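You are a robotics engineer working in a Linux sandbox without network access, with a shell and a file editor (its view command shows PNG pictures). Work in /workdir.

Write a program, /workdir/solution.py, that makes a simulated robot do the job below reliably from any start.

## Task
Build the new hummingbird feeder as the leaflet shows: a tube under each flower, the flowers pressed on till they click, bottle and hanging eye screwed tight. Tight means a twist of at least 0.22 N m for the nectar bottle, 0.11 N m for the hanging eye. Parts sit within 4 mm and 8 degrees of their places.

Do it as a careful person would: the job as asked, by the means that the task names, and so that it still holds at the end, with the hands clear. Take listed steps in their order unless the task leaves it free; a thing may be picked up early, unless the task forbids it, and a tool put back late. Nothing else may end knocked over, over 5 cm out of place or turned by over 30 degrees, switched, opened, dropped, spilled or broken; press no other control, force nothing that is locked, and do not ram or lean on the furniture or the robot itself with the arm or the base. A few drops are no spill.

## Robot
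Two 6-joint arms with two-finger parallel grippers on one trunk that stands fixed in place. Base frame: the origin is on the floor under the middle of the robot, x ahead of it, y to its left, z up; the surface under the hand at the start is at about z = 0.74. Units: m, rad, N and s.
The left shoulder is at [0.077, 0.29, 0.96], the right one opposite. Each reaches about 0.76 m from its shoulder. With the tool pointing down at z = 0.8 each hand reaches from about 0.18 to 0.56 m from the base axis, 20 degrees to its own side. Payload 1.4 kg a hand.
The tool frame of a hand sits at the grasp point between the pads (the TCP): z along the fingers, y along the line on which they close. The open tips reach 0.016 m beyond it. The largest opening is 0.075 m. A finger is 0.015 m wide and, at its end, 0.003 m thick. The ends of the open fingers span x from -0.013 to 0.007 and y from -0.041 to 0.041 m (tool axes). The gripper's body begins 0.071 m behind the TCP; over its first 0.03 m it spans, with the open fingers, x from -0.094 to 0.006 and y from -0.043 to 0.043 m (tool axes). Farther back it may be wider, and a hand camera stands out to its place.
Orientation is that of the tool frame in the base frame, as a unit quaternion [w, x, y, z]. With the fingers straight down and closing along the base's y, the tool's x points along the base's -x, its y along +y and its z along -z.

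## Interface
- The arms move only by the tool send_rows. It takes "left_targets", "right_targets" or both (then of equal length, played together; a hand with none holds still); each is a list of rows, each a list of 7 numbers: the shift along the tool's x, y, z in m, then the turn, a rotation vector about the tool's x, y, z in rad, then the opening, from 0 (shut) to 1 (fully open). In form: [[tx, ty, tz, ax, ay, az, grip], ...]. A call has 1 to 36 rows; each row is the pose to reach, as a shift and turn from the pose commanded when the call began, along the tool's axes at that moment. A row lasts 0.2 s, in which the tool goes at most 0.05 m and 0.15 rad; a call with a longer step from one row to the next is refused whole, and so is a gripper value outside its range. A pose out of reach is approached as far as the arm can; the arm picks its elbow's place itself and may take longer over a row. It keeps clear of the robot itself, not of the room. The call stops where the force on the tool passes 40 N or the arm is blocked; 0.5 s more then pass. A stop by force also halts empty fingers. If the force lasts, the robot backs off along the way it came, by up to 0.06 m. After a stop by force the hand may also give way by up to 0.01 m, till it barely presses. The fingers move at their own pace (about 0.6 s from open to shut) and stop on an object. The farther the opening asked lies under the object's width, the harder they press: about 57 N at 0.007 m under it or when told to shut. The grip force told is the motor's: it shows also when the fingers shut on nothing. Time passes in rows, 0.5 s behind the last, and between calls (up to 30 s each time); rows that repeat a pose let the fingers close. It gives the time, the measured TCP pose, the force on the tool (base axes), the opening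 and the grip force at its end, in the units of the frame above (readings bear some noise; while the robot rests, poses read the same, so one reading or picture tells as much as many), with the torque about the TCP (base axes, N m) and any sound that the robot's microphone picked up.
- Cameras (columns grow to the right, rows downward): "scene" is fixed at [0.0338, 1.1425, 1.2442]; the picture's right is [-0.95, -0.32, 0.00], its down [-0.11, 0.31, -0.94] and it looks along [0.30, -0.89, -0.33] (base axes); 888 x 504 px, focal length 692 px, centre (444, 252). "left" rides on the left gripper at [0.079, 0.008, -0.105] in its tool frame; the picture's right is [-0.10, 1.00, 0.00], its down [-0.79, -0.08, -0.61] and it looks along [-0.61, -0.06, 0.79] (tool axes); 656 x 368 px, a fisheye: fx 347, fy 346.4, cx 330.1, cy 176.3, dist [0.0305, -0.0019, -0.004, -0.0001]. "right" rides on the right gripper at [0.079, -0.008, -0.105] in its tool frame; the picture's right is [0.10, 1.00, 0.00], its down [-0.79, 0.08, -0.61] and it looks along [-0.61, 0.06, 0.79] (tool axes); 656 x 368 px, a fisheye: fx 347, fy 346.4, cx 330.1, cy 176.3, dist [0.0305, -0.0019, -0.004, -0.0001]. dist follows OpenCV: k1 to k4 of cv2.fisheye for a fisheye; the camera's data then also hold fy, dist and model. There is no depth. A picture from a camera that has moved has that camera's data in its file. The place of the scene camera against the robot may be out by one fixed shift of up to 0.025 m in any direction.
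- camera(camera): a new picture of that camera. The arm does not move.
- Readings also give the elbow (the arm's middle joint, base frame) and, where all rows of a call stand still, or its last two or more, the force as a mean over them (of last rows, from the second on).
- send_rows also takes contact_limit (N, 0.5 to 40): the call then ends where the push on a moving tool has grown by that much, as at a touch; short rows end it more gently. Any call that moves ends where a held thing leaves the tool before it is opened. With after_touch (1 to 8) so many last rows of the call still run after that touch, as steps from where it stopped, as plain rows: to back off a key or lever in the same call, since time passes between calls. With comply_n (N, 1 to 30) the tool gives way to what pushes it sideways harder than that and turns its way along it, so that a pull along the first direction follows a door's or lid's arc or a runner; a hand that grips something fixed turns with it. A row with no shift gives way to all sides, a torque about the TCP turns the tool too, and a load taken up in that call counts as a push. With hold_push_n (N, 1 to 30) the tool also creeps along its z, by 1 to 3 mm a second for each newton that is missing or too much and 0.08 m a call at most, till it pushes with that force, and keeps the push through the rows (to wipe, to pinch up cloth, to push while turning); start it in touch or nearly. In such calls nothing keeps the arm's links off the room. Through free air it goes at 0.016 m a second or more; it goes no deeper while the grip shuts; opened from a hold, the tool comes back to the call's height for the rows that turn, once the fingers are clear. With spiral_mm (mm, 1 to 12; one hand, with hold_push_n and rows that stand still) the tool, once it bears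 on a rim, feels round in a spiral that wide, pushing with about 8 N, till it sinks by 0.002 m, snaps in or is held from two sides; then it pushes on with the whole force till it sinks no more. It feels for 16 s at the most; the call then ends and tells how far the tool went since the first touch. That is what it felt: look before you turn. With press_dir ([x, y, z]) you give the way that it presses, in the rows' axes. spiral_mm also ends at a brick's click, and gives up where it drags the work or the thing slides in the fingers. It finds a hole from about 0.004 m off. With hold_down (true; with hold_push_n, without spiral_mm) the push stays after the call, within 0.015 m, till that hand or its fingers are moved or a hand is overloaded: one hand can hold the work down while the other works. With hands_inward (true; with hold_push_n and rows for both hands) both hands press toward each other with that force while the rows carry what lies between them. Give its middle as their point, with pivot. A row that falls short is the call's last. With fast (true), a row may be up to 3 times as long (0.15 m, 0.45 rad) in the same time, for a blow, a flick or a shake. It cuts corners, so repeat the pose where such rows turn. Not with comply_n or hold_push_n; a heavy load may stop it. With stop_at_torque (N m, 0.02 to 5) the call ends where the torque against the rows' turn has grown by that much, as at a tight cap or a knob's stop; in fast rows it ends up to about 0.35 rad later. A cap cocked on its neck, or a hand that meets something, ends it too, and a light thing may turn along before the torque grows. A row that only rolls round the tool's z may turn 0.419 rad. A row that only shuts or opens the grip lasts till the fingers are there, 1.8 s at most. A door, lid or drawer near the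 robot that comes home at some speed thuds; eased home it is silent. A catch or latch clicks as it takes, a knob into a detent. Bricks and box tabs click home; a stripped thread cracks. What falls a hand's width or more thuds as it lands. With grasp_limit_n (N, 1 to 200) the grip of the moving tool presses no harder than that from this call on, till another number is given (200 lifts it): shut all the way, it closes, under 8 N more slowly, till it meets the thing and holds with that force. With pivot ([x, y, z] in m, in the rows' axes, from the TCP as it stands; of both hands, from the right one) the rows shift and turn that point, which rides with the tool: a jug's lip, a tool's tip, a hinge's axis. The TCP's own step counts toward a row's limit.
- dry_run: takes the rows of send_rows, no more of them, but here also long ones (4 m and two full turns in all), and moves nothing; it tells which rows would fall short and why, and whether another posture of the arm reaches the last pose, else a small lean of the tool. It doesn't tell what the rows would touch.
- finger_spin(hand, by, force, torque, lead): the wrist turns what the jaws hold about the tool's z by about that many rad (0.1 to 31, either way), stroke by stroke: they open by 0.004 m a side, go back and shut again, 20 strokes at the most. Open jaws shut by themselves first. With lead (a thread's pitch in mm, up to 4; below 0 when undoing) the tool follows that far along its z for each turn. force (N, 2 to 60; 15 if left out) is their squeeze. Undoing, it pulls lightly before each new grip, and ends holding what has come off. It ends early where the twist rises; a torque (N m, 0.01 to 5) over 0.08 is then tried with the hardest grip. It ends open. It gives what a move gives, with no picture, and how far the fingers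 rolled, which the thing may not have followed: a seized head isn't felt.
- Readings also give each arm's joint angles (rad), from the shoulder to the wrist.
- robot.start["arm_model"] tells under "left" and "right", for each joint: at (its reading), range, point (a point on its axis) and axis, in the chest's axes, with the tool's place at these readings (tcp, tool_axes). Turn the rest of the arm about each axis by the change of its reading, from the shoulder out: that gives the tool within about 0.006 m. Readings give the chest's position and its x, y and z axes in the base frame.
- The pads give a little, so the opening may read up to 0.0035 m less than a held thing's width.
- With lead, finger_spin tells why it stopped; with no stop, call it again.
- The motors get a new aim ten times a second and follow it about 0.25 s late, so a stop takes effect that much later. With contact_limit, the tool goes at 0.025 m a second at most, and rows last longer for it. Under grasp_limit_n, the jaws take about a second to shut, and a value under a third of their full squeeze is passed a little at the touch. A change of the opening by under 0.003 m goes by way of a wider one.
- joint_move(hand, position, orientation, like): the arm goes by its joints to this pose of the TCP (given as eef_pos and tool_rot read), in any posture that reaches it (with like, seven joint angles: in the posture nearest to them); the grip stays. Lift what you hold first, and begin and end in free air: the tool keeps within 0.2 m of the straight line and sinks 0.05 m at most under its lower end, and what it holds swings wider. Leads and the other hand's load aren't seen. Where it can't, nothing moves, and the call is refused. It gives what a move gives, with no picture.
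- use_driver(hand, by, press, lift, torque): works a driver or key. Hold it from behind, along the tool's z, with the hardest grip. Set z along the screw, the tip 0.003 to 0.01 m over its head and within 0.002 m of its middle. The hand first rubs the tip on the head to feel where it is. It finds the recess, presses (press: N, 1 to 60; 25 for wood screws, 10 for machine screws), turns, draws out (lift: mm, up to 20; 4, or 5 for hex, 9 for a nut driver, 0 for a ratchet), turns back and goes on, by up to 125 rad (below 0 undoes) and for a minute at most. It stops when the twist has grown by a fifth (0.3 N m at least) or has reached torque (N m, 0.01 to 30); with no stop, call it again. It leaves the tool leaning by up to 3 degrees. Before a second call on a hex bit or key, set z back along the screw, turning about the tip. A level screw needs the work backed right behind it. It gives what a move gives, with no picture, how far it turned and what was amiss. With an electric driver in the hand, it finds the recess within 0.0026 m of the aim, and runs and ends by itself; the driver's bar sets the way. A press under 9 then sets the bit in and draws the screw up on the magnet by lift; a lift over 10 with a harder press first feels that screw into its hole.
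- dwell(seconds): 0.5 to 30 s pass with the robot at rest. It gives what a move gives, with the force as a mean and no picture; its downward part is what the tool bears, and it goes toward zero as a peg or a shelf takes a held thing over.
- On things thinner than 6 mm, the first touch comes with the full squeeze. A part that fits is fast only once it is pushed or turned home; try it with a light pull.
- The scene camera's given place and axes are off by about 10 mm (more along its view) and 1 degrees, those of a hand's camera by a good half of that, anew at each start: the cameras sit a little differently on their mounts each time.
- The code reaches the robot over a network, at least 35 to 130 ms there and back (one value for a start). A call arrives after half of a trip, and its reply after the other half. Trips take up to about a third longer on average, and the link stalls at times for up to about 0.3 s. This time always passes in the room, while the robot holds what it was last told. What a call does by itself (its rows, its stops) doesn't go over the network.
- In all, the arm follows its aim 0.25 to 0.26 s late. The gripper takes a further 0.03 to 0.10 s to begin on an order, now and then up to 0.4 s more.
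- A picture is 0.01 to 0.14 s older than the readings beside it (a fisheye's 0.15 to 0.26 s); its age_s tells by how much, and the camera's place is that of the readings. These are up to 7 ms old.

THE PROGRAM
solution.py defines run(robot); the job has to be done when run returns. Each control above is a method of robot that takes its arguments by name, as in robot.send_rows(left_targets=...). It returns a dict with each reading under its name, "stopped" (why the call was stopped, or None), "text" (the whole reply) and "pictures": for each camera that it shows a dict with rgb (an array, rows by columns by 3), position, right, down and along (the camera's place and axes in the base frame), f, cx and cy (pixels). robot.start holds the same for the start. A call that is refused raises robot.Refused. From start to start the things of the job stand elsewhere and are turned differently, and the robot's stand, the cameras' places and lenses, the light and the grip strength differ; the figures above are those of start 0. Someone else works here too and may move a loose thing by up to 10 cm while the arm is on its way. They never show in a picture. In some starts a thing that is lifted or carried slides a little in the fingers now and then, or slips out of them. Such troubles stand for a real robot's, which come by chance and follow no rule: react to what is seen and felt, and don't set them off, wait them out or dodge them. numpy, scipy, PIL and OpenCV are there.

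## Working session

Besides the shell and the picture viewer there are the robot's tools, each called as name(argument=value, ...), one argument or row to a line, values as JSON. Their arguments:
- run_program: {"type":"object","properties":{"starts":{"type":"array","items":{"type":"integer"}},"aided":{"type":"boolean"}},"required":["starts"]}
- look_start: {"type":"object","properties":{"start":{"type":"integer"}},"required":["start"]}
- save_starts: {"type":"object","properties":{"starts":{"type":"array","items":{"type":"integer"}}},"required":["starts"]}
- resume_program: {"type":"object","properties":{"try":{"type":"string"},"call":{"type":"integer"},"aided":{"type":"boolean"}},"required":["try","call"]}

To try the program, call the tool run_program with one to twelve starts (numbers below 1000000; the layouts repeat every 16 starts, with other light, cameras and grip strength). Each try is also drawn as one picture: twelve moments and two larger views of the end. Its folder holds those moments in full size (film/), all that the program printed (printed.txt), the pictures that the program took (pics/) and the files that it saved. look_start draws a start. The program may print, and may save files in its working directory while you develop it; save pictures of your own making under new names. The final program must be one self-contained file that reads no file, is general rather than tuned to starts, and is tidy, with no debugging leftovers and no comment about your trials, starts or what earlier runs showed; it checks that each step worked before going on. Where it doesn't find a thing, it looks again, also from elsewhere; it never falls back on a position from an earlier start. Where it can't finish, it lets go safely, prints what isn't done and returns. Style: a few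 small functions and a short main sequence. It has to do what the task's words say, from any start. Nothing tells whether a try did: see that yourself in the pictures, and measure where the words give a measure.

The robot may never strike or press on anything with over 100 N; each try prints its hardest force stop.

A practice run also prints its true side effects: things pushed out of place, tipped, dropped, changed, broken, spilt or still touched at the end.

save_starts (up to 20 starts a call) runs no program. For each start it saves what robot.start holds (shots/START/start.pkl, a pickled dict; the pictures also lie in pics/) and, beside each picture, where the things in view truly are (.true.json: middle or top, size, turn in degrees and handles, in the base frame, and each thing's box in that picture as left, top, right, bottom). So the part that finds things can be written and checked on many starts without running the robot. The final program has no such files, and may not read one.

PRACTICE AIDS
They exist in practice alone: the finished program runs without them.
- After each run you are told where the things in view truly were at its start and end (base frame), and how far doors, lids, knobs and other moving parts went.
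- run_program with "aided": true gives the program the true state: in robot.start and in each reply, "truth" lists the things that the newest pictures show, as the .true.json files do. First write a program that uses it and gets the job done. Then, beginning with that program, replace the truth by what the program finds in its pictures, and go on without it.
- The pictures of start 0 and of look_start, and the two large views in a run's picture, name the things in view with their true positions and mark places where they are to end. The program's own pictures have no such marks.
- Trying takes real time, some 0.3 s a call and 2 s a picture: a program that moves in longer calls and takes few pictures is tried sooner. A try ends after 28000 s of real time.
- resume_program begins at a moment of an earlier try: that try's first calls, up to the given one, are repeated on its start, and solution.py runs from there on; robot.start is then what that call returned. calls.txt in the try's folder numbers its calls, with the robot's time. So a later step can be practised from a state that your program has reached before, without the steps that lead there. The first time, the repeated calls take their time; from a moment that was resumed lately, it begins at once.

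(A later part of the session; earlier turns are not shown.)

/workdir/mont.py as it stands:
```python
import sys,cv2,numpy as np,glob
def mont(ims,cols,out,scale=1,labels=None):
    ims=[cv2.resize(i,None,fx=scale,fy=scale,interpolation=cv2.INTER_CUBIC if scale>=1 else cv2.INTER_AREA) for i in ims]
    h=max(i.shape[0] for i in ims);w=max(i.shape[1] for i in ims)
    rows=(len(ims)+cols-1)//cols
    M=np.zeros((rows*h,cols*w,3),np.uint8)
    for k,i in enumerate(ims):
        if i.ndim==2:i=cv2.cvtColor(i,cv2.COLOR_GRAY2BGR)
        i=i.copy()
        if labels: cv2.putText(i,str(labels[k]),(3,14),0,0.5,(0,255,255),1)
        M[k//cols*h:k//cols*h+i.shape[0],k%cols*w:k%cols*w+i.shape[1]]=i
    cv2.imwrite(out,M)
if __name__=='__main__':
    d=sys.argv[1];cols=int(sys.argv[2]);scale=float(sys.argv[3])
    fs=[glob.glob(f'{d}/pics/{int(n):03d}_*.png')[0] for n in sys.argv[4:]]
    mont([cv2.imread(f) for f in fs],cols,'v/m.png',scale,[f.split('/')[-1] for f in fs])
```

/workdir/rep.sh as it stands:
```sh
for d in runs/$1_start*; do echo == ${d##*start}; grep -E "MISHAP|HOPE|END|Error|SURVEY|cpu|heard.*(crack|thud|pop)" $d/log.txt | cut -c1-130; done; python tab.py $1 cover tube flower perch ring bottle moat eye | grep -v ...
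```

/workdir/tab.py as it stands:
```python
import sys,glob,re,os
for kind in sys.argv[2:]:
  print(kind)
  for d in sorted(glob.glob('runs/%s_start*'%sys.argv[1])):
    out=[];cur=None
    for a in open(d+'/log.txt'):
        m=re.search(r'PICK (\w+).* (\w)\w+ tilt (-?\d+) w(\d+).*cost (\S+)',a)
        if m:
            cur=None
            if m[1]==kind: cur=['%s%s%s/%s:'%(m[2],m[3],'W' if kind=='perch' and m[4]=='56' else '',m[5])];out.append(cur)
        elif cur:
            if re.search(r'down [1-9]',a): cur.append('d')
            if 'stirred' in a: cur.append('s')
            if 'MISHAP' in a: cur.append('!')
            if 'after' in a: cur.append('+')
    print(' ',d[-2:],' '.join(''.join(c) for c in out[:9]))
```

```bash
cd /workdir; sh rep.sh 023
```

```text
== 34
31 t55 SURVEY {} basin(501 -17 773 l0 h3 c2) bottle(608 -94 766 l90 h84 c2)
364 t513 MISHAP the flower does not show where it was
989 t1497 END missing {}
989 t1497 cpu 60
== 35
30 t54 SURVEY {} basin(532 75 773 l0 h5 c2)
271 t417 MISHAP stopped in row 8 (right hand): the arm was blocked (hand on something outside); the commanded pose is now the meas
328 t500 MISHAP the basin does not show where it was
342 t531 MISHAP the basin does not show where it was
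360 t567 MISHAP the basin does not show where it was
444 t694 MISHAP the basin does not show where it was
460 t727 MISHAP the basin does not show where it was
462 t731   reply send_rows  {'heard': 'pop'}
479 t765 MISHAP the basin does not show where it was
1291 t2032 MISHAP there is no way to that pose
1318 t2070 END missing {}
1318 t2070 cpu 77
== 37
31 t55 SURVEY {} basin(390 -141 773 l0 h20 c2) flower(235 -503 749 l0 h65 c1)
729 t1111 MISHAP the moat did not go in
955 t1487 END missing {}
955 t1487 cpu 47
== 38
30 t56 SURVEY {} basin(460 49 773 l0 h-9 c2) eye(296 -32 762 l0 h-171 c1) tube(252 229 756 l0 h-1 c1) bottle(605 -189 795 l42 h2 c
605 t923 MISHAP the perch did not go in
1165 t1865 END missing {}
1165 t1865 cpu 72
== 40
31 t58 SURVEY {'eye': 0} basin(348 36 773 l0 h9 c2)
318 t494 MISHAP the flower does not show where it was
337 t538 MISHAP the flower does not show where it was
356 t582 MISHAP the flower does not show where it was
375 t626 MISHAP the flower does not show where it was
394 t669 MISHAP the flower does not show where it was
413 t713 MISHAP the flower does not show where it was
433 t759 MISHAP the flower does not show where it was
452 t802 MISHAP the flower does not show where it was
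471 t846 MISHAP the flower does not show where it was
490 t890 MISHAP the flower does not show where it was
509 t935 MISHAP the flower does not show where it was
528 t979 MISHAP the flower does not show where it was
547 t1023 MISHAP the flower does not show where it was
568 t1068 MISHAP the flower does not show where it was
598 t1131 MISHAP the flower does not show where it was
628 t1194 MISHAP the flower does not show where it was
658 t1258 MISHAP the flower does not show where it was
688 t1323 MISHAP the flower does not show where it was
718 t1387 MISHAP the flower does not show where it was
746 t1450 MISHAP the flower does not show where it was
767 t1497 MISHAP the flower does not show where it was
795 t1559 MISHAP the flower does not show where it was
816 t1606 MISHAP the flower does not show where it was
844 t1668 MISHAP the flower does not show where it was
865 t1716 MISHAP the flower does not show where it was
893 t1779 MISHAP the flower does not show where it was
912 t1824 MISHAP the flower does not show where it was
931 t1870 MISHAP the flower does not show where it was
931 t1870 HOPELESS flower the flower failed too often
934 t1880 END missing {'flower': np.int64(2), 'perch': 5, 'ring': 1, 'bottle': 1, 'moat': 1, 'eye': 1}
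934 t1880 cpu 177
== 42
31 t55 SURVEY {} basin(476 -150 773 l0 h-1 c2)
244 t364 MISHAP the basin does not show where it was
269 t409 MISHAP the basin does not show where it was
1063 t1639 END missing {}
1063 t1639 cpu 61
== 43
30 t54 SURVEY {} basin(422 -115 773 l0 h60 c2) bottle(347 -216 766 l89 h-177 c2) tube(281 -58 746 l83 h-99 c2) eye(210 -577 762 l0
193 t295 MISHAP the tube does not show where it was
200 t314 MISHAP the tube does not show where it was
503 t748 MISHAP the basin does not show where it was
916 t1462 END missing {}
916 t1462 cpu 53
== 44
31 t55 SURVEY {} basin(430 -80 773 l0 h-0 c2)
900 t1413 END missing {}
900 t1413 cpu 47
cover
  34 l28/0.4:d+
  35 l28/0.4:d+
  37 l28/0.3:d+
  38 l42/1.4:d+
  40 l7/0.1:d+
  42 l35/0.7:d+
  43 r21/0.2:d+
  44 l21/0.2:d+
tube
  34 l7/0.0:d+ r7/0.0:d+ l14/0.2:d+ l28/0.5:d+ l35/1.9:d+
  35 l7/0.0:d+ l14/0.1:d+ l21/0.3:d+ l28/0.4:d+ l28/0.5:d+
  37 r7/0.0:d+ r7/0.0:d+ l14/0.1:d+ l14/0.1:d+ r21/0.8:d+
  38 l7/0.0:d+ l7/0.0:d+ l7/0.1:d+ l14/0.2:d+ l14/0.3:d+
  40 l7/0.0:d+ l7/0.0:d+ l14/0.0:d+ l-14/1.0:dd+ l-14/0.6:d+
  42 r7/0.0:d+ r7/0.0:d+ r35/0.5:d+ r35/0.8:ddd+ l49/2.4:d!d! l7/3.3: r52/1.9:d+
  43 r42/3.4:d+ r-7/0.2:d+ r0/0.6:d+ r-7/0.3:d+ r-7/1.3:! r0/2.4:! r-21/1.9:d+
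  44 l7/0.0:d+ r7/0.0:d+ l14/0.1:d+ l21/0.2:d+ l28/0.5:d+
flower
  34 r7/0.0:dd+ r7/0.1:d+ r7/1.4:d+ r14/1.9:d+ r14/0.1:! r21/0.3:d+
  35 r28/0.5:d+ r35/0.9:d!d+ r35/1.2:d!!! r42/1.9:ddd+ r49/3.1:!!! r14/2.3: l35/1.1:d+ l54/6.9: l35/0.9:dd+
  37 r7/0.0:d+ r7/0.0:d+ r0/0.1:d+ r14/0.1:d+ r28/0.5:d+
  38 l7/0.0:ddddddd+ r7/0.0:dd+ r14/0.1:d+ r21/0.5:d+ r28/0.6:d+
  40 r7/0.0:d+ r7/0.1:d+ r0/0.4:d+ l-14/2.8:! l-14/3.9:! l-14/4.8:! l-14/5.9:! l-14/6.9:! l-14/7.9:!
  42 r7/0.0:d+ r14/0.3:d+ r28/0.5:d+ r28/0.5:d+ r7/0.7:d+
  43 r-7/0.7: r7/0.0:d+ r7/0.1:d+ r14/0.1:d+ r14/0.2:d+ r7/0.2:d+
  44 r7/0.0:d+ r7/0.0:d+ r0/0.1:d+ r7/0.1:d+ r0/1.4:d+
perch
  34 r7W/0.1:d+ r21W/0.3:dddd+ r7W/0.4:d+ r7W/0.4:d+ r21W/0.5:ddd+
  35 r14W/0.5:d+ l42W/2.3:dd+ l42/4.5:ddd+ r35/4.7:d+ r14W/7.0: l42W/1.5:d+
  37 r7W/0.1:d+ r7W/0.2:d+ r7W/0.2:d+ r7W/0.3:d+ r7W/0.4:d+
  38 l21W/0.1:d+ r7W/0.2:d+ r7W/0.3:d+ r42W/1.8:dddddddd!dddddddd+ r35W/3.1:d+
  42 r7W/0.1:d+ r21W/0.2:d+ r7W/0.3:d+ r14W/0.4:dddd+ r7W/0.4:d+
  43 r14W/0.1:d+ r14W/0.1:dd+ r7W/0.3:d+ r-7W/1.6:d+ r-14W/1.2:!d+
  44 r7W/0.1:d+ r14W/0.2:d+ r21W/0.4:d+ r7W/0.4:ddddd+ r7W/0.5:d+
ring
  34 r14/0.4:d+
  35 l21/0.5:d+
  37 l21/0.7:d+
  38 l0/1.7:d+
  42 l42/1.7:d+
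  43 l21/0.5:d+
  44 l21/0.5:d+
bottle
  34 r-14/4.6: r-14/2.7: r14/0.0:+++++++
  35 l21/0.2:++++++++++
  37 r21/0.1:+++++++
  38 r21/2.8: r21/0.1:+++++++
  42 r7/0.0:+++++++
  43 r28/10.1:++++++++
  44 r14/0.0:+++++++
moat
  34 l14/0.1:d+
  35 l28/0.3:d+
  37 l49/2.2:dddddddd!dddddddd+
  38 l21/0.1:d+
  42 l56/5.8: r21/0.1:d+
  43 l35/0.4:d+
  44 l28/0.4:d+
eye
  34 r21/0.2:+++++++++++++
  35 r52/3.1:++++++++++++!+
  37 r14/1.0:++++++++
  38 l21/0.4:+++++++++++++
  42 r14/0.1:++++++++++++++
  43 r14/0.1:++++++++++
  44 r35/1.0:++++++++++++++
```

```bash
cd /workdir && ls && wc -l lib/*.py && cat load.py ed.py dev_full.py lib/dbg.py
```

```text
__pycache__
bias.py
c0.py
carve.py
d1.py
d2.py
d3.py
dev_dither.py
dev_exp.py
dev_full.py
di.py
di2.py
e.py
ed.py
err.pkl
f1.pkl
fake.py
finger.pkl
fit1.py
fitfinger.py
fitlib.py
fk.sh
fl.py
fq.py
fr.py
fr2.py
fr3.py
k0.py
kp.py
lay.py
lib
lib018
load.py
m1.py
m2.py
mo.py
mont.py
mv.py
pal0.py
pal1.py
par.pkl
ph.py
pics
rec.pkl
rec0.pkl
rep.sh
roc.py
roc2.py
runs
s1.py
s2.py
s3.py
s4.py
s5.py
s6.py
s7.py
sc.py
shapefit.py
shots
solution.py
src
stall.py
start0
sv.py
t1.py
t2.py
t3.py
tab.py
top.log
tr.py
v
view.py
zb.py
   92 lib/dbg.py
  150 lib/p1_base.py
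  150 lib/p2_shapes.py
  180 lib/p3_camera.py
  393 lib/p4_world.py
  313 lib/p5_plan.py
  143 lib/p6_arm.py
  505 lib/p7_job.py
 1926 total
import os;os.environ['OPENBLAS_NUM_THREADS']='1'
import glob,pickle,json,time,sys
from mont import mont
def source(upto=9):
    out=[]
    for f in sorted(glob.glob('/workdir/lib/p*.py')):
        if int(os.path.basename(f)[1])<=upto: out.append((f,open(f).read().replace('#PALETTE\n',open('/workdir/lib/palette.txt').read().replace('\n',' ')+'\n')))
    return out
def load(g,upto=9):
    for f,s in source(upto): exec(compile(s,f,'exec'),g)
    g['np'].set_printoptions(precision=2,suppress=True,linewidth=200)
import re
def sub(f,a,b,n=1):
    f='/workdir/lib/'+[x for x in __import__('os').listdir('/workdir/lib') if x.startswith(f)][0];s=open(f).read()
    assert s.count(a)>=1 and (n==0 or s.count(a)==n),(f,s.count(a),a);open(f,'w').write(s.replace(a,b))
def put(f,text):
    """replace the def/class that text begins with (same indentation)"""
    f='/workdir/lib/'+[x for x in __import__('os').listdir('/workdir/lib') if x.startswith(f)][0];s=open(f).read();text=text.strip('\n')
    m=re.match(r'( *)((?:def|class) \w+[(:])',text);ind=m.group(1)
    hits=list(re.finditer(r'^'+ind+re.escape(m.group(2))+r'.*\n(?:(?:'+ind+r' +.*)?\n)*',s,re.M));assert len(hits)==1,(f,m.group(2),len(hits))
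    h=hits[0];tail=h.group(0)[len(h.group(0).rstrip('\n')):];open(f,'w').write(s[:h.start()]+text+tail+s[h.end():])
import sys;sys.path.insert(0,'/workdir')
from load import *
load(globals());exec(open('/workdir/lib/dbg.py').read())
@guarded
def run(robot):
    b=Builder(robot);b.survey();note('SURVEY',{k:len(b.world.things(k)) for k in KINDS if b.world.lacks(k)},*[describe(x) for x in b.world.things() if x.credit<2 or lean(x.pose())>.2 or x.kind=='basin']);save(b,'survey')
    build(b,PLACES);save(b,'end')
def overlay(world,hand,rgb,sc=1.5):
    im=cv2.resize(np.asarray(rgb,np.uint8)[:,:,::-1],None,fx=sc,fy=sc,interpolation=cv2.INTER_CUBIC)
    B=world.in_view(hand);S=world.scene(hand,B)
    for b,(m,T),c in zip(B,S,contours(S)):
        uv=project(apply(T,c.points))
        for u in uv: cv2.circle(im,tuple((((u+.5)*sc-.5)*4).round().astype(int)),3,(0,255,0) if b.seen else (255,0,255),-1,cv2.LINE_AA,2)
        if len(uv) and b.kind in KINDS: cv2.putText(im,b.kind[:2]+'%d'%(getattr(b,'q',0)*100),tuple((uv.max(0)*sc).astype(int)),0,0.4,(0,0,0),1,cv2.LINE_AA)
    return im
_follow=World.follow
def follow(self,picture,hand,body,contour):
    m=_follow(self,picture,hand,body,contour);body.q=m.quality;return m
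World.follow=follow
def describe(b):
    T=b.pose();return '%s(%.0f %.0f %.0f l%.0f h%.0f c%d)'%(b.kind,*b.middle()*1000,np.degrees(lean(T)),np.degrees(heading(T)),b.credit)
class G: cap=2000;t=0;calls=0;log=None;n=0;rec=None;world=None;last=None
def fmt(a):
    if isinstance(a,(float,np.floating)): return '%.1f'%(a*1000)
    if isinstance(a,np.ndarray): return '['+' '.join('%.1f'%(x*1000) for x in a.ravel())+']'
    return str(a)
def note(*a):
    if G.log is None: G.log=open('log.txt','w')
    print('%d t%.0f'%(G.calls,G.t),*map(fmt,a),file=G.log,flush=True)
class Spy:
    def __init__(s,robot): s.r=robot;s.start=robot.start;s.Refused=robot.Refused;s.known=set(robot.start)|{'stopped','text','pictures','truth'}
    def __getattr__(s,name):
        def call(**k):
            if G.calls>G.cap: raise RuntimeError('call cap')
            G.calls+=1;o=getattr(s.r,name)(**k);G.t=o.get('t',G.t)
            if 't' in o: G.last=o
            if 'truth' in o: G.truth=o['truth']
            x={a:b for a,b in o.items() if a not in s.known and 'mean' not in a and 'allow' not in a and a not in ('taken','stops so far') and 'stopped' not in a}
            if x or o.get('stopped'): note('  reply',name,(o.get('stopped') or '')[:90],str(x)[:200])
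            return o
        return call
if 'Builder' in globals():
    _look=Arm.look
    def look(self,*a,**k):
        rgb=_look(self,*a,**k);h=self.hand
        if G.rec is None: G.rec=open('rec.pkl','wb')
        pickle.dump(dict(call=G.calls,side=self.side,q=h.q,err=h.error.copy(),hand=h.T,w=h.width,cam=h.camera.pose(),truth=getattr(G,'truth',None),B=[(b.kind,b.pose(),b.seen,id(b)) for b in self.world.in_view(h)],Q=[getattr(b,'q',0) for b in self.world.in_view(h)]),G.rec);G.rec.flush()
        return rgb
    Arm.look=look
    _send=Arm.send
    def send(self,*a,**k):
        o=_send(self,*a,**k);s=self.side
        with open('moves.pkl','ab') as f: pickle.dump((G.calls,s,self.command,self.hand.q,np.r_[o[s+'_wrist_force'],o[s+'_ft_torque']],self.sag.copy(),sys._getframe(1).f_code.co_name,np.array(a[0])),f)
        return o
    Arm.send=send
    _pick=Builder.pick
    def pick(self,plan):
        body=plan.body;note('PICK',describe(body),plan.side,'tilt %.0f w%.0f o%.0f cost %.1f'%(np.degrees(plan.grasp.tilt),plan.grasp.width*1000,plan.opening*1000,plan.cost),'' if plan.goals.depth else 'TO TABLE')
        _pick(self,plan);arm=self.busy
        note('  held w',arm.hand.width,body.T[:3,3],'q%.2f'%body.quality)
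    Builder.pick=pick
    def posture(h,T):
        q=h.joints_for(T);return '%s tilt %.0f r%.0f q3 %.2f q5 %.1f q6 %.1f'%(h.side,np.degrees(np.arctan2(-T[2,0],-T[2,2])),1000*norm((T[:3,3]-SHOULDER[h.side])[:2]),q[2],q[4],q[5])
    _fit=Builder.fit
    def fit(self,arm,seat): note('FIT',seat_pose(seat)[:2,3],posture(arm.hand,seat_pose(seat)@inv(arm.load.T)));_fit(self,arm,seat)
    Builder.fit=fit
    _sd=Builder.set_down
    def set_down(self,arm,T): b=arm.load;note('SET',T[:2,3],'lean %.0f'%np.degrees(lean(T)),posture(arm.hand,T@inv(b.T)));_sd(self,arm,T);note('  lies',describe(b))
    Builder.set_down=set_down
def checkpoint(b,kind): save(b,kind)
def guarded(f):
    def run(robot):
        try: f(Spy(robot))
        except Exception:
            import traceback;note('CRASH',traceback.format_exc())
        note('cpu %.0f'%time.process_time())
    return run
def save(b,name):
    r=b.robot
    for o in (b,*b.arms.values()): o.robot=None
    import types;m=sys.modules.setdefault('dev',types.ModuleType('dev'))
    for c in (Builder,Arm,World,Hand,Body,Mesh,Plan,Grasp,Goals): c.__module__='dev';setattr(m,c.__name__,c)
    M={x:x.mesh for x in b.world.members if isinstance(x,Body)}
    for x in M: x.mesh=None
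    pickle.dump(b,open(f'state_{G.calls:04d}_{name}.pkl','wb'))
    for x in M: x.mesh=M[x]
    for o in (b,*b.arms.values()): o.robot=r
def restore(f,robot=None):
    import types;m=sys.modules.setdefault('dev',types.ModuleType('dev'))
    for c in (Builder,Arm,World,Hand,Body,Mesh,Plan,Grasp,Goals): setattr(m,c.__name__,c)
    f=sorted(glob.glob('/workdir/runs/'+f))[-1];b=pickle.load(open(f,'rb'));G.calls=int(os.path.basename(f)[6:10])
    for x in b.world.members:
        if isinstance(x,Body): x.mesh=MESH.get(x.kind);x.missed=False
        else: x.setbacks=getattr(x,'setbacks',[])
    if not hasattr(b,'busy'):
        b.busy,b.plan,b.deliveries=b.arms['right'],None,0
        for a in b.arms.values(): a.sag=SAG.copy()
    for o in (b,*b.arms.values()): o.robot=robot;o.heard='';o.last_place=getattr(o,'last_place',WORKPLACE)
    return b
```

```bash
cd /workdir && cat lib/p1_base.py lib/p2_shapes.py
```

```text
"""Builds the hummingbird feeder with two arms, guided by the hand cameras."""
from collections import namedtuple
from contextlib import suppress
from functools import reduce
from itertools import product

import cv2
import numpy as np
from numpy import pi
from numpy.linalg import inv, norm
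from scipy.spatial.transform import Rotation

cv2.setNumThreads(1)


class Mishap(Exception):
    """A step did not work out."""


class Hopeless(Exception):
    """A step cannot be done at all."""


# ---------------------------------------------------------------- geometry

TABLE_Z = 0.74
FULL_OPENING = 0.075
PADS = np.array([0, 0, 0.009])
MM = 0.001


def rot(vector):
    return cv2.Rodrigues(np.array(vector, float))[0]


def rotvec(R):
    return Rotation.from_matrix(R[..., :3, :3]).as_rotvec()


def pose(position=(0, 0, 0), R=np.eye(3)):
    T = np.eye(4)
    T[:3, :3], T[:3, 3] = R, position
    return T


def at(x=0.0, y=0.0, z=0.0):
    return pose((x, y, z))


def turn(x=0.0, y=0.0, z=0.0):
    return pose(R=rot((x, y, z)))


def apply(T, points):
    """Points (n, 3) through one pose or a stack of poses."""
    return np.asarray(points) @ np.swapaxes(T[..., :3, :3], -1, -2) + T[..., None, :3, 3]


def unit(v):
    return v / np.maximum(norm(v, axis=-1, keepdims=True), 1e-12)


def skew(v):
    return np.cross(np.eye(3), np.asarray(v)[..., None, :])


def wrap(angle, period=2 * pi):
    return (angle + period / 2) % period - period / 2


def heading(T):
    """The turn of a pose about the vertical."""
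    return np.arctan2(T[1, 0] - T[0, 1], T[0, 0] + T[1, 1])


def upright(T):
    return at(*T[:3, 3]) @ turn(z=heading(T))


def lean(T):
    return np.arccos(np.clip(T[2, 2], -1, 1))


# ---------------------------------------------------------------- kinematics

SHOULDER = {'left': np.array([0.06, 0.3, 0.96]), 'right': np.array([0.06, -0.3, 0.96])}
AXES = np.array([[0, 0, 1], [0, 1, 0], [0, 1, 0], [0, 1, 0], [0, 0, -1], [1, 0, 0]], float)
LINKS = np.array([[0.02, 0, 0], [0, 0, 0.264], [0.245, 0, 0.06], [0.074, 0, 0], [0, 0, 0], [0.1663, 0, -0.044]])
Q_LOW = np.array([-2.58, -1.536, 0.035, -1.536, -1.536, -2.059])
Q_HIGH = np.array([2.58, 2.059, 3.054, 1.536, 1.536, 2.059])
FLANGE = rot((0, pi / 2, 0))
DOWN = turn(y=pi)


def chain(side, q):
    """The tool's pose, and a point and the direction of each joint's axis."""
    p, R, points, axes = SHOULDER[side], np.eye(3), [], []
    for axis, angle, link in zip(AXES, q - np.array([0, 0, pi / 2, 0, 0, 0]), LINKS):
        points.append(p)
        axes.append(R @ axis)
        R = R @ rot(axis * angle)
        p = p + R @ link
    return pose(p, R @ FLANGE), np.array(points), np.array(axes)


def forward(side, q):
    return chain(side, q)[0]


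def jacobian(side, q, point):
    """Shift of a point that rides with the tool, and the tool's turn, for each joint."""
    _, points, axes = chain(side, q)
    return np.vstack([np.cross(axes, point - points).T, axes.T])


def inverse(side, T):
    """Joint angles for one tool pose or a stack; NaN where it is too far."""
    R = T[..., :3, :3] @ FLANGE.T
    x, y, z = np.moveaxis(T[..., :3, 3] - R @ LINKS[5] - SHOULDER[side], -1, 0)
    swing = np.arctan2(y, x)
    c, s = np.cos(swing)[..., None], np.sin(swing)[..., None]
    ahead, aside = c * R[..., 0, :] + s * R[..., 1, :], c * R[..., 1, :] - s * R[..., 0, :]
    pitch = np.arctan2(-R[..., 2, 0], ahead[..., 0])
    r = np.hypot(x, y) - LINKS[0, 0] - LINKS[3, 0] * np.cos(pitch)
    z = z + LINKS[3, 0] * np.sin(pitch)
    upper, fore = norm(LINKS[1:3], axis=1)
    bend = (r * r + z * z - upper ** 2 - fore ** 2) / (2 * upper * fore)
    bend = np.arccos(np.where(abs(bend) <= 1, bend, np.nan))
    shoulder = np.arctan2(r, z) - np.arctan2(fore * np.sin(bend), upper + fore * np.cos(bend))
    elbow = bend + np.arctan2(LINKS[2, 2], LINKS[2, 0])
    return np.stack([swing, shoulder, elbow, pitch - shoulder - elbow + pi / 2,
                     -np.arcsin(np.clip(aside[..., 0], -1, 1)), np.arctan2(-aside[..., 2], aside[..., 1])], -1)


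def slack(q):
    """How far the joints are from their nearest limit."""
    return np.nan_to_num(np.minimum(q - Q_LOW, Q_HIGH - q).min(-1), nan=-1.0)


def read_joints(reply, side):
    """The joint readings, sharpened by the less noisy reading of the tool's pose."""
    q = np.array(reply[side + '_joint angles'], float)[[0, 1, 3, 4, 5, 6]] - [0, 0, 0, 0, pi / 2, 0]
    if side == 'left':
        q[[0, 4, 5]] *= -1
    T = forward(side, q)
    R = Rotation.from_quat(np.roll(reply[side + '_tool_rot'], -1)).as_matrix()
    error = np.r_[reply[side + '_eef_pos'] - T[:3, 3], rotvec(R @ T[:3, :3].T)]
    weight = np.repeat([7.0, 0.6], 3)
    J = jacobian(side, q, T[:3, 3]) * weight[:, None]
    return q + np.linalg.solve(J.T @ J + np.eye(6), J.T @ (error * weight))
# ---------------------------------------------------------------- shapes (drawn in mm)

TABLE, WHITE, RED, YELLOW, GREEN, BLACK, BLUE, NAVY, BRASS, WOOD, GREY, GLASS, STEEL, SHADE, HIDDEN = range(15)
FIVE = [turn(z=k * 2 * pi / 5) for k in range(5)]


def arc(r, start=0.0, end=2 * pi, n=24):
    a = np.linspace(start, end, n, endpoint=abs(end - start) < 2 * pi)
    return np.c_[np.cos(a), np.sin(a)] * np.reshape(r, (-1, 1))


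def rect(x0, x1, half):
    return np.array([[x0, -half], [x1, -half], [x1, half], [x0, half]], float)


def loft(colours, levels, T=np.eye(4)):
    """A surface through (outline, height) levels, with one colour or one for each band."""
    rings = np.array([np.c_[outline, np.full(len(outline), z)] for outline, z in levels])
    return np.broadcast_to(colours, len(levels) - 1), apply(T, rings)


def lathe(colours, profile, T=np.eye(4), n=24):
    return loft(colours, [(arc(r, n=n), z) for r, z in profile], T)


def slab(colour, outline, bottom, top, T=np.eye(4), hole=None):
    """A prism, with a dark hole in its top if one is given."""
    middle = outline * 0 + (outline if hole is None else hole).mean(0)
    levels = [(middle, bottom), (outline, bottom), (outline, top)]
    if hole is None:
        return loft(colour, levels + [(middle, top)], T)
    return loft([colour] * 3 + [SHADE], levels + [(hole, top), (middle, top)], T)


def basin_pieces():
    lip = np.vstack([arc(77.5, 0.16, 1.097, 8), arc(73.5, 1.097, 0.16, 8)])
    return [lathe([SHADE, SHADE, WHITE, WHITE, WHITE, WHITE],
                  [(0, 0), (60, 0), (72.6, 13), (78, 28), (65.8, 28), (60, 5), (0, 5)], n=50),
            slab(WHITE, arc(9), 0, 65),
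            *[slab(WHITE, rect(68, 112.7, 10.9), 0, 20.5, T, rect(100.4, 107.3, 6.5)) for T in FIVE],
            *[slab(WHITE, lip, 28, 34, T) for T in FIVE]]


def cover_pieces():
    edge = np.array([[30], [45], [58]]) * [np.cos(pi / 5), -np.sin(pi / 5)]
    half = np.vstack([[[15, -1]], arc(15, -pi / 5, 0, 1), edge, arc(71.4, -pi / 5, -0.136, 5), [[79.3, -9.7]]])
    sector = np.vstack([half, [[79.3, 0]], half[::-1] * [1, -1]])
    hole = unit(sector - [50, 0]) * 5 + [50, 0]
    return [slab(RED, sector, 0, 3, T, hole) for T in FIVE] + [slab(RED, arc(18.8), 0, 22, hole=arc(10.5))]


def flower_pieces():
    a = wrap(np.arange(40) * pi / 20, 2 * pi / 5)
    petals = arc(9.2 * np.cos(a) + np.sqrt(6.8 ** 2 - (9.2 * np.sin(a)) ** 2), n=40)
    rings = [(arc(r, n=40), z) for r, z in ((0, 0), (7.5, 0), (11.2, 0), (11.2, 12.5))]
    return [loft([SHADE] + [YELLOW] * 5 + [RED],
                 rings + [(petals, 12.5), (petals, 18), (arc(3.8, n=40), 18), (petals * 0, 18.5)])]


def finger_pieces(sign):
    levels = [(-60, -90, 2, 25.74), (-47.88, -69.91, 1.8, 22.76), (-11.38, -29.31, 0.85, 7.58),
              (1.96, -17.19, 0.06, 5.18), (15.59, -5.05, 0.07, 2.77), (15.59, 6, 1, 1)]
    return [loft(GREY, [(np.array([[back, inner], [6, inner], [6, outer], [back, inner + 1]])[::sign] * [1, sign], z)
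                        for z, back, inner, outer in levels])]


PIECES = {
    'basin': basin_pieces(),
    'cover': cover_pieces(),
    'flower': flower_pieces(),
    'tube': [lathe(WHITE, [(0, 0), (2.8, 0), (4.45, 1.8), (4.45, 20), (7.15, 20.5), (7.15, 31.5), (0, 31.7)], n=20)],
    'perch': [slab(GREEN, rect(-2.5, 2.5, 6.15), 0, 36),
              slab(GREEN, arc(3.85, n=16), -28, 28, at(z=37.4) @ turn(x=pi / 2))],
    'ring': [lathe(BLACK, [(14, 0), (17.9, 0), (17.9, 6.8), (10.25, 6.8), (10.25, 0), (14, 0)])],
    'bottle': [lathe([RED] * 3 + [GLASS] * 4 + [RED] * 2 + [STEEL] * 2,
                     [(0, 0), (16, 0), (16, 14), (15.4, 14), (28, 33), (28, 91.5), (22, 97.5), (19.5, 97.5),
                      (19.5, 100), (2.8, 100), (2.8, 134.5), (0, 134.5)])],
    'moat': [lathe([BLUE, NAVY, BLUE, NAVY, NAVY, NAVY, BLUE, NAVY],
                   [(3.7, 0), (22.1, 0), (25.8, 23.4), (22.3, 23.4), (19, 3), (6.9, 3), (6.9, 26.5), (3.7, 26.5), (3.7, 0)])],
    'eye': [lathe(BRASS, [(0, 0), (7.4, 0), (7.4, 12), (0, 12)], n=16),
            lathe(BRASS, np.vstack([arc(2.5, n=10), arc(2.5, n=10)[:2]]) + [11.6, 0], at(z=26.3) @ turn(x=pi / 2))],
    'rack': [slab(WOOD, rect(-22, 22, 115.6), 0, 17.5)],
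    'board': [slab(WOOD, rect(-34.8, 34.8, 74.3), 0, 11)],
    'finger': finger_pieces(1),
    'thumb': finger_pieces(-1),
    'palm': [slab(HIDDEN, rect(-94, 9, 70), -100, -56)],
}


class Mesh:
    """Coloured quads, the edges between them, and dots spread over the surface."""

    def __init__(self, pieces):
        corners, quads, colours, edges = [], [], [], []
        for colour, rings in pieces:
            levels, n = rings.shape[:2]
            a = sum(map(len, corners)) + np.arange(levels * n).reshape(-1, n)
            f = sum(map(len, quads)) + np.arange((levels - 1) * n).reshape(-1, n)
            b = np.roll(a, -1, 1)
            corners.append(rings.reshape(-1, 3) * MM)
            quads.append(np.stack([a[:-1], b[:-1], b[1:], a[1:]], -1).reshape(-1, 4))
            colours.append(np.repeat(colour, n))
            edges.append(np.stack([a[1:-1], b[1:-1], f[:-1], f[1:]], -1).reshape(-1, 4))
            edges.append(np.stack([a[:-1], a[1:], np.roll(f, 1, 1), f], -1).reshape(-1, 4))
        self.corners, self.quads, self.colours, self.edges = map(np.concatenate, (corners, quads, colours, edges))
        q = self.corners[self.quads]
        self.normals, self.centres = np.cross(q[:, 2] - q[:, 0], q[:, 3] - q[:, 1]), q.mean(1)
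        self.middle = (self.corners.min(0) + self.corners.max(0)) / 2 * [0, 0, 1]
        self.radius, self.girth = norm(self.corners - self.middle, axis=1).max(), norm(self.corners[:, :2], axis=1).max()
        area, rng = norm(self.normals, axis=1), np.random.default_rng(0)
        quad = rng.choice(len(q), 20000, p=area / area.sum())
        u, v = np.clip(rng.uniform(-0.15, 1.15, (2, len(quad), 1)), 0, 1)
        dots = (q[quad, 0] * u + q[quad, 1] * (1 - u)) * v + (q[quad, 3] * u + q[quad, 2] * (1 - u)) * (1 - v)
        thinned = np.sort(np.unique(dots // min(0.005, self.radius / 6), axis=0, return_index=True)[1])
        self.dots, self.dot_quads = dots[thinned], quad[thinned]

    def facing(self, T):
        """Which quads face a camera that sees the mesh at pose T."""
        return ((self.centres + T[:3, 3] @ T[:3, :3]) * self.normals).sum(1) < -1e-15

    def cast(self, T, rays):
        """Depth and colour where the camera's rays meet the mesh."""
        depth, colour = np.full(len(rays), np.inf), np.zeros(len(rays))
        V = apply(T, self.corners)
        axis = unit(V.mean(0))
        near, front = np.flatnonzero(rays @ axis >= (unit(V) @ axis).min()), self.facing(T)
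        if len(near) and front.any():
            a, b, c = V[np.vstack([self.quads[front][:, :3], self.quads[front][:, [0, 2, 3]]])].transpose(1, 0, 2)
            sides = np.cross([b, c, a], [c, a, b])
            volume = (a * sides[0]).sum(1)
            real = volume < -1e-15
            u, v, w = rays[near].astype('f') @ (sides[:, real] / volume[real, None]).astype('f').transpose(0, 2, 1)
            nearness = (u + v + w) * (np.minimum(np.minimum(u, v), w) >= -1e-3)
            depth[near] = 1 / np.maximum(nearness.max(1), 1e-9)
            colour[near] = np.tile(self.colours[front], 2)[real][nearness.argmax(1)]
        return depth, colour

    def contour(self, T):
        """Evenly spread points on silhouettes and colour borders, and the edges' directions there."""
        front, (i, j, f, g) = self.facing(T), self.edges.T
        chosen = (front[f] != front[g]) | (front[f] & (self.colours[f] != self.colours[g]))
        a, b = self.corners[i[chosen]], self.corners[j[chosen]]
        ends = np.r_[0, np.cumsum(np.minimum(norm(project(apply(T, a)) - project(apply(T, b)), axis=1), 300))]
        step = np.clip(np.sqrt(ends[-1]) / 7, 2, 8)
        where = np.interp(np.arange(step / 2, ends[-1], step), ends, np.arange(len(ends)))
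        a, b = a[where.astype(int)], b[where.astype(int)]
        return a + (b - a) * (where % 1)[:, None], unit(b - a)


MESH = {kind: Mesh(pieces) for kind, pieces in PIECES.items()}
```

```bash
cd /workdir && cat lib/p3_camera.py
```

```text
# ---------------------------------------------------------------- pictures

SIZE, CENTRE, FOCAL = np.array([656, 368]), np.array([330.1, 176.3]), np.array([347.0, 346.4])
FISHEYE = np.poly1d([-0.0001, -0.004, -0.0019, 0.0305, 1])
MOUNT = {side: at(0.0795, 0.008 * sign, -0.1055) @ turn(z=0.098 * sign) @ turn(y=-0.6585) @ turn(z=pi / 2)
         for side, sign in (('left', 1), ('right', -1))}

# Colours relative to the table's: mean (redness, blueness, brightness) and the lower triangle of the spread.
PALETTE = [
#PALETTE
]
SHADES_LOW, SHADES_STEP, SHADES = np.array([-2.8, -3.6, -2.2]), np.array([0.1, 0.1, 0.12]), (62, 62, 28)
# By how many pixels a whole outline may show shifted (right, down) or swollen.
EDGE_BIAS = np.array([0.2, 0.2, 0.8])
Contour = namedtuple('Contour', 'points normals inside outside')
Match = namedtuple('Match', 'twist weight pull quality strict_quality')


def project(points):
    r = np.maximum(np.hypot(points[..., 0], points[..., 1]), 1e-9)
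    angle = np.minimum(np.arctan2(r, points[..., 2]), 1.6)
    return points[..., :2] * (angle * FISHEYE(angle ** 2) / r)[..., None] * FOCAL + CENTRE


def pixel_rays(pixels):
    m = (pixels - CENTRE) / FOCAL
    angle = r = norm(m, axis=-1, keepdims=True)
    for _ in range(4):
        angle = r / FISHEYE(angle ** 2)
    return np.concatenate([unit(m) * np.sin(angle), np.cos(angle)], -1)


def sample(image, pixels):
    return cv2.remap(image, pixels.astype('f'), None, cv2.INTER_LINEAR, borderMode=cv2.BORDER_REPLICATE)


def fall(strips):
    """How much each strip's values drop across each of its places but the three at either end."""
    return np.lib.stride_tricks.sliding_window_view(strips, 7, 1) @ [0.25, 0.4, 0.35, 0, -0.35, -0.4, -0.25]


def in_frame(pixels, border=4):
    return ((pixels > border) & (pixels < SIZE - 1 - border)).all(-1)


def colour_densities():
    """How likely each shade is under each colour."""
    shades = np.indices(SHADES).reshape(3, -1).T * SHADES_STEP + SHADES_LOW
    density = np.zeros((HIDDEN + 1, len(shades)), 'f')
    for colour, mean, triangle in PALETTE:
        spread = np.zeros((3, 3))
        spread[np.tril_indices(3)] = triangle
        distance = (((shades - mean) @ inv(spread).T) ** 2).sum(1)
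        density[colour] += (1 + distance / 12) ** -7.5 / spread.diagonal().prod()
    return density


DENSITY = colour_densities()


def relative_shades(light):
    """Redness, blueness and brightness of each pixel against the table around it."""
    small = cv2.resize(light, None, fx=1 / 8, fy=1 / 8, interpolation=cv2.INTER_NEAREST)
    red, green, blue = small.transpose(2, 0, 1)
    table = (blue - red > 0.085) & (blue - red < 0.6) & (blue > green + 0.02) & (green > np.percentile(green, 75) - 0.4)
    weighted = np.dstack([small, np.ones_like(red)]) * (table[..., None] + np.float32(1e-4))
    around = cv2.GaussianBlur(weighted, (0, 0), 8) + 0.3 * weighted.mean((0, 1))
    red, green, blue = cv2.split(light - cv2.resize(around[..., :3] / around[..., 3:], tuple(SIZE)))
    return np.arcsinh((red - green) / 0.15), np.arcsinh((blue - green) / 0.15), np.maximum(np.maximum(red, green), blue)


class Picture:
    """A hand camera's picture, with the means to find outlines of known colours in it."""

    def __init__(self, rgb):
        self.rgb = np.asarray(rgb, 'f')
        self.light = np.log(cv2.GaussianBlur(self.rgb, (0, 0), 0.6) + 8)
        cells = [((plane - low) / step + 0.5).astype(int)
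                 for plane, low, step in zip(relative_shades(self.light), SHADES_LOW, SHADES_STEP)]
        self.shade = np.ravel_multi_index(cells, SHADES, mode='clip')

    def belief(self, pixels, colour, rival):
        """How surely the pixels have the colour rather than the rival's or the table's."""
        x, y = np.moveaxis(np.clip(pixels + 0.5, 0, SIZE - 1).astype(int), -1, 0)
        shade = self.shade[y, x]
        own = DENSITY[colour, shade]
        return own / (own + DENSITY[rival, shade] + 0.3 * DENSITY[TABLE, shade] + 0.03)

    def mask(self, colours, odds):
        """Where one of the colours is that many times as likely as any other."""
        own, other = DENSITY[list(colours)].max(0), np.delete(DENSITY, colours, 0).max(0)
        return ((own > odds * other) & (own > DENSITY[TABLE] * (TABLE not in colours) + 0.03))[self.shade].astype(np.uint8)

    def likeness(self, mesh, T):
        """How well the colours agree where each of the poses T would show the mesh."""
        dots, quads = apply(T, mesh.dots[:200]), mesh.dot_quads[:200]
        front = (mesh.normals[quads] @ T[:, :3, :3].transpose(0, 2, 1) * dots).sum(2) < 0
        colours = mesh.colours[quads]
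        weight = front / np.sqrt(np.bincount(colours)[colours])
        return (self.belief(project(dots), colours, WHITE * (colours != WHITE)) * weight).sum(1) / weight.sum(1)

    def edge_offsets(self, pixels, contour, reach):
        """How far along its normal the true edge lies from each pixel, how sharp it is, and whether its colours are right."""
        normals, steps = contour.normals[:, None], np.arange(-reach - 3, reach + 4)
        where = pixels[:, None] + normals * steps[:, None]
        drop = fall(self.belief(where, contour.inside[:, None], contour.outside[:, None]))
        best = (drop + 0.4 * np.tanh(4 * norm(fall(sample(self.light, where)), axis=2)) - 0.03 * abs(steps[3:-3])).argmax(1)
        offsets, fine = steps[3 + best].astype(float), np.arange(-2.5, 2.6, 0.5)
        for _ in range(2):
            strip = sample(self.rgb, pixels[:, None] + normals * (offsets[:, None] + fine)[..., None])
            change = strip[:, -3:].mean(1) - strip[:, :3].mean(1)
            slope = np.maximum((np.diff(strip, axis=1) * change[:, None]).sum(2), 0) ** 2 + 1e-9
            offsets += slope @ (fine[1:] - 0.25) / slope.sum(1)
        contrast = (norm(change, axis=1) + 1.5 * change.std(1)) / norm(strip.mean(1), axis=1)
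        return offsets, np.clip(contrast * 10 - 0.6, 0, 1), drop.max(1) > 0.35

    def seek(self, pixels, flow, contour, root):
        """The twist, among many drawn from the expected spread, that lays the contour best on its colours."""
        some = slice(None, None, len(pixels) // 60 + 1)
        pixels, flow, (_, normals, inside, outside) = pixels[some], flow[some] @ root, (a[some] for a in contour)
        spread = np.sqrt((flow ** 2).sum((1, 2)).mean())
        draws = np.random.default_rng(0).normal(size=(int(np.clip(8 * spread ** 2, 60, 900)), 6))
        best, draws[0] = np.zeros(6), 0
        for tries in (draws * 1.3, draws[:150] * 0.4, draws[:100] * 0.15):
            tries = tries + best
            moved = pixels + (flow @ tries.T).transpose(2, 0, 1)
            within, beyond = moved - 2 * normals, moved + 2 * normals
            score = self.belief(within, inside, outside) - self.belief(beyond, inside, outside)
            score += 0.4 * np.tanh(4 * norm(sample(self.light, within) - sample(self.light, beyond), axis=2))
            best = tries[(score.mean(1) - 0.004 * (tries ** 2).sum(1)).argmax()]
        return root @ best

    def match(self, contour, T, camera, covariance):
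        """Fit the contour of a body at pose T to the picture; twists are about the base's origin."""
        points, view = apply(T, contour.points), inv(camera)
        pixels = project(apply(view, points))
        flow = np.stack([project(apply(view, points + d)) - pixels for d in np.eye(3) * 1e-6], -1) / 1e-6
        flow = np.concatenate([flow, -flow @ skew(points)], -1)
        J = np.c_[(flow * contour.normals[..., None]).sum(1), contour.normals, np.ones(len(points))]
        values, vectors = np.linalg.eigh(covariance)
        twist = self.seek(pixels, flow, contour, vectors * np.sqrt(np.maximum(values, 0)))
        for reach, sigma in ((5, 2.0), (3, 1.0), (2, 0.6)):
            offsets, sharp, coloured = self.edge_offsets(pixels + flow @ twist, contour, reach)
            weights = sharp * (0.3 + 0.7 * coloured) / (sigma ** 2 + offsets ** 2) / (1.5 + len(points) / 100)
            H, g = J.T @ (J * weights[:, None]), J.T @ (weights * (offsets + J[:, :6] @ twist))
            common = H[:6, 6:] @ inv(H[6:, 6:] + np.diag(EDGE_BIAS ** -2))
            weight, pull = H[:6, :6] - common @ H[6:, :6], g[:6] - common @ g[6:]
            twist = covariance @ np.linalg.solve(np.eye(6) + weight @ covariance, pull)
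        hits = sharp * np.exp(-(offsets / 1.5) ** 2)
        return Match(twist, weight, pull, np.mean(hits * (1 + coloured) / 2), np.mean(hits * coloured))


def cast(scene, pixels):
    """Index of the nearest (mesh, pose) under each pixel, its depth and its colour."""
    rays = pixel_rays(pixels)
    hits = np.array([mesh.cast(T, rays) for mesh, T in scene])
    nearest = hits[:, 0].argmin(0)
    depth, colour = hits[nearest, :, np.arange(len(rays))].T
    return np.where(depth < 9, nearest, -1), depth, np.where(depth < 9, colour, TABLE).astype(int)


def contours(wanted, others=()):
    """The visible contour of each wanted (mesh, pose in the camera), in the mesh's frame."""
    samples = []
    for k, (mesh, T) in enumerate(wanted):
        points, along = mesh.contour(T)
        keep = in_frame(project(apply(T, points)))
        samples.append((np.full(keep.sum(), k), points[keep], apply(T, points[keep]), along[keep] @ T[:3, :3].T))
    owner, points, seen, along = map(np.concatenate, zip(*samples))
    pixels, distance = project(seen), norm(seen, axis=1)
    normals = unit(project(seen + along * 1e-5) - pixels)[:, ::-1] * [1, -1]
    probes = np.vstack([pixels + normals * step for step in (-2, -0.3, 0.3, 2)])
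    body, depth, colour = (a.reshape(4, -1) for a in cast([*wanted, *others], probes))
    own = (body[1:3] == owner) & (abs(depth[1:3] - distance) < 0.008) & (colour[1:3] < SHADE)
    flip = own[1] & ~own[0]
    normals[flip], colour[:, flip] = -normals[flip], colour[::-1, flip]
    good = (own.any(0) & (colour[0] == colour[1]) & (colour[2] == colour[3]) & (colour[1] != colour[2])
            & (colour[2] != HIDDEN) & (depth[1:3].min(0) > distance - 0.008))
    return [Contour(*(a[good & (owner == k)] for a in (points, normals, colour[0], colour[3])))
            for k in range(len(wanted))]
```

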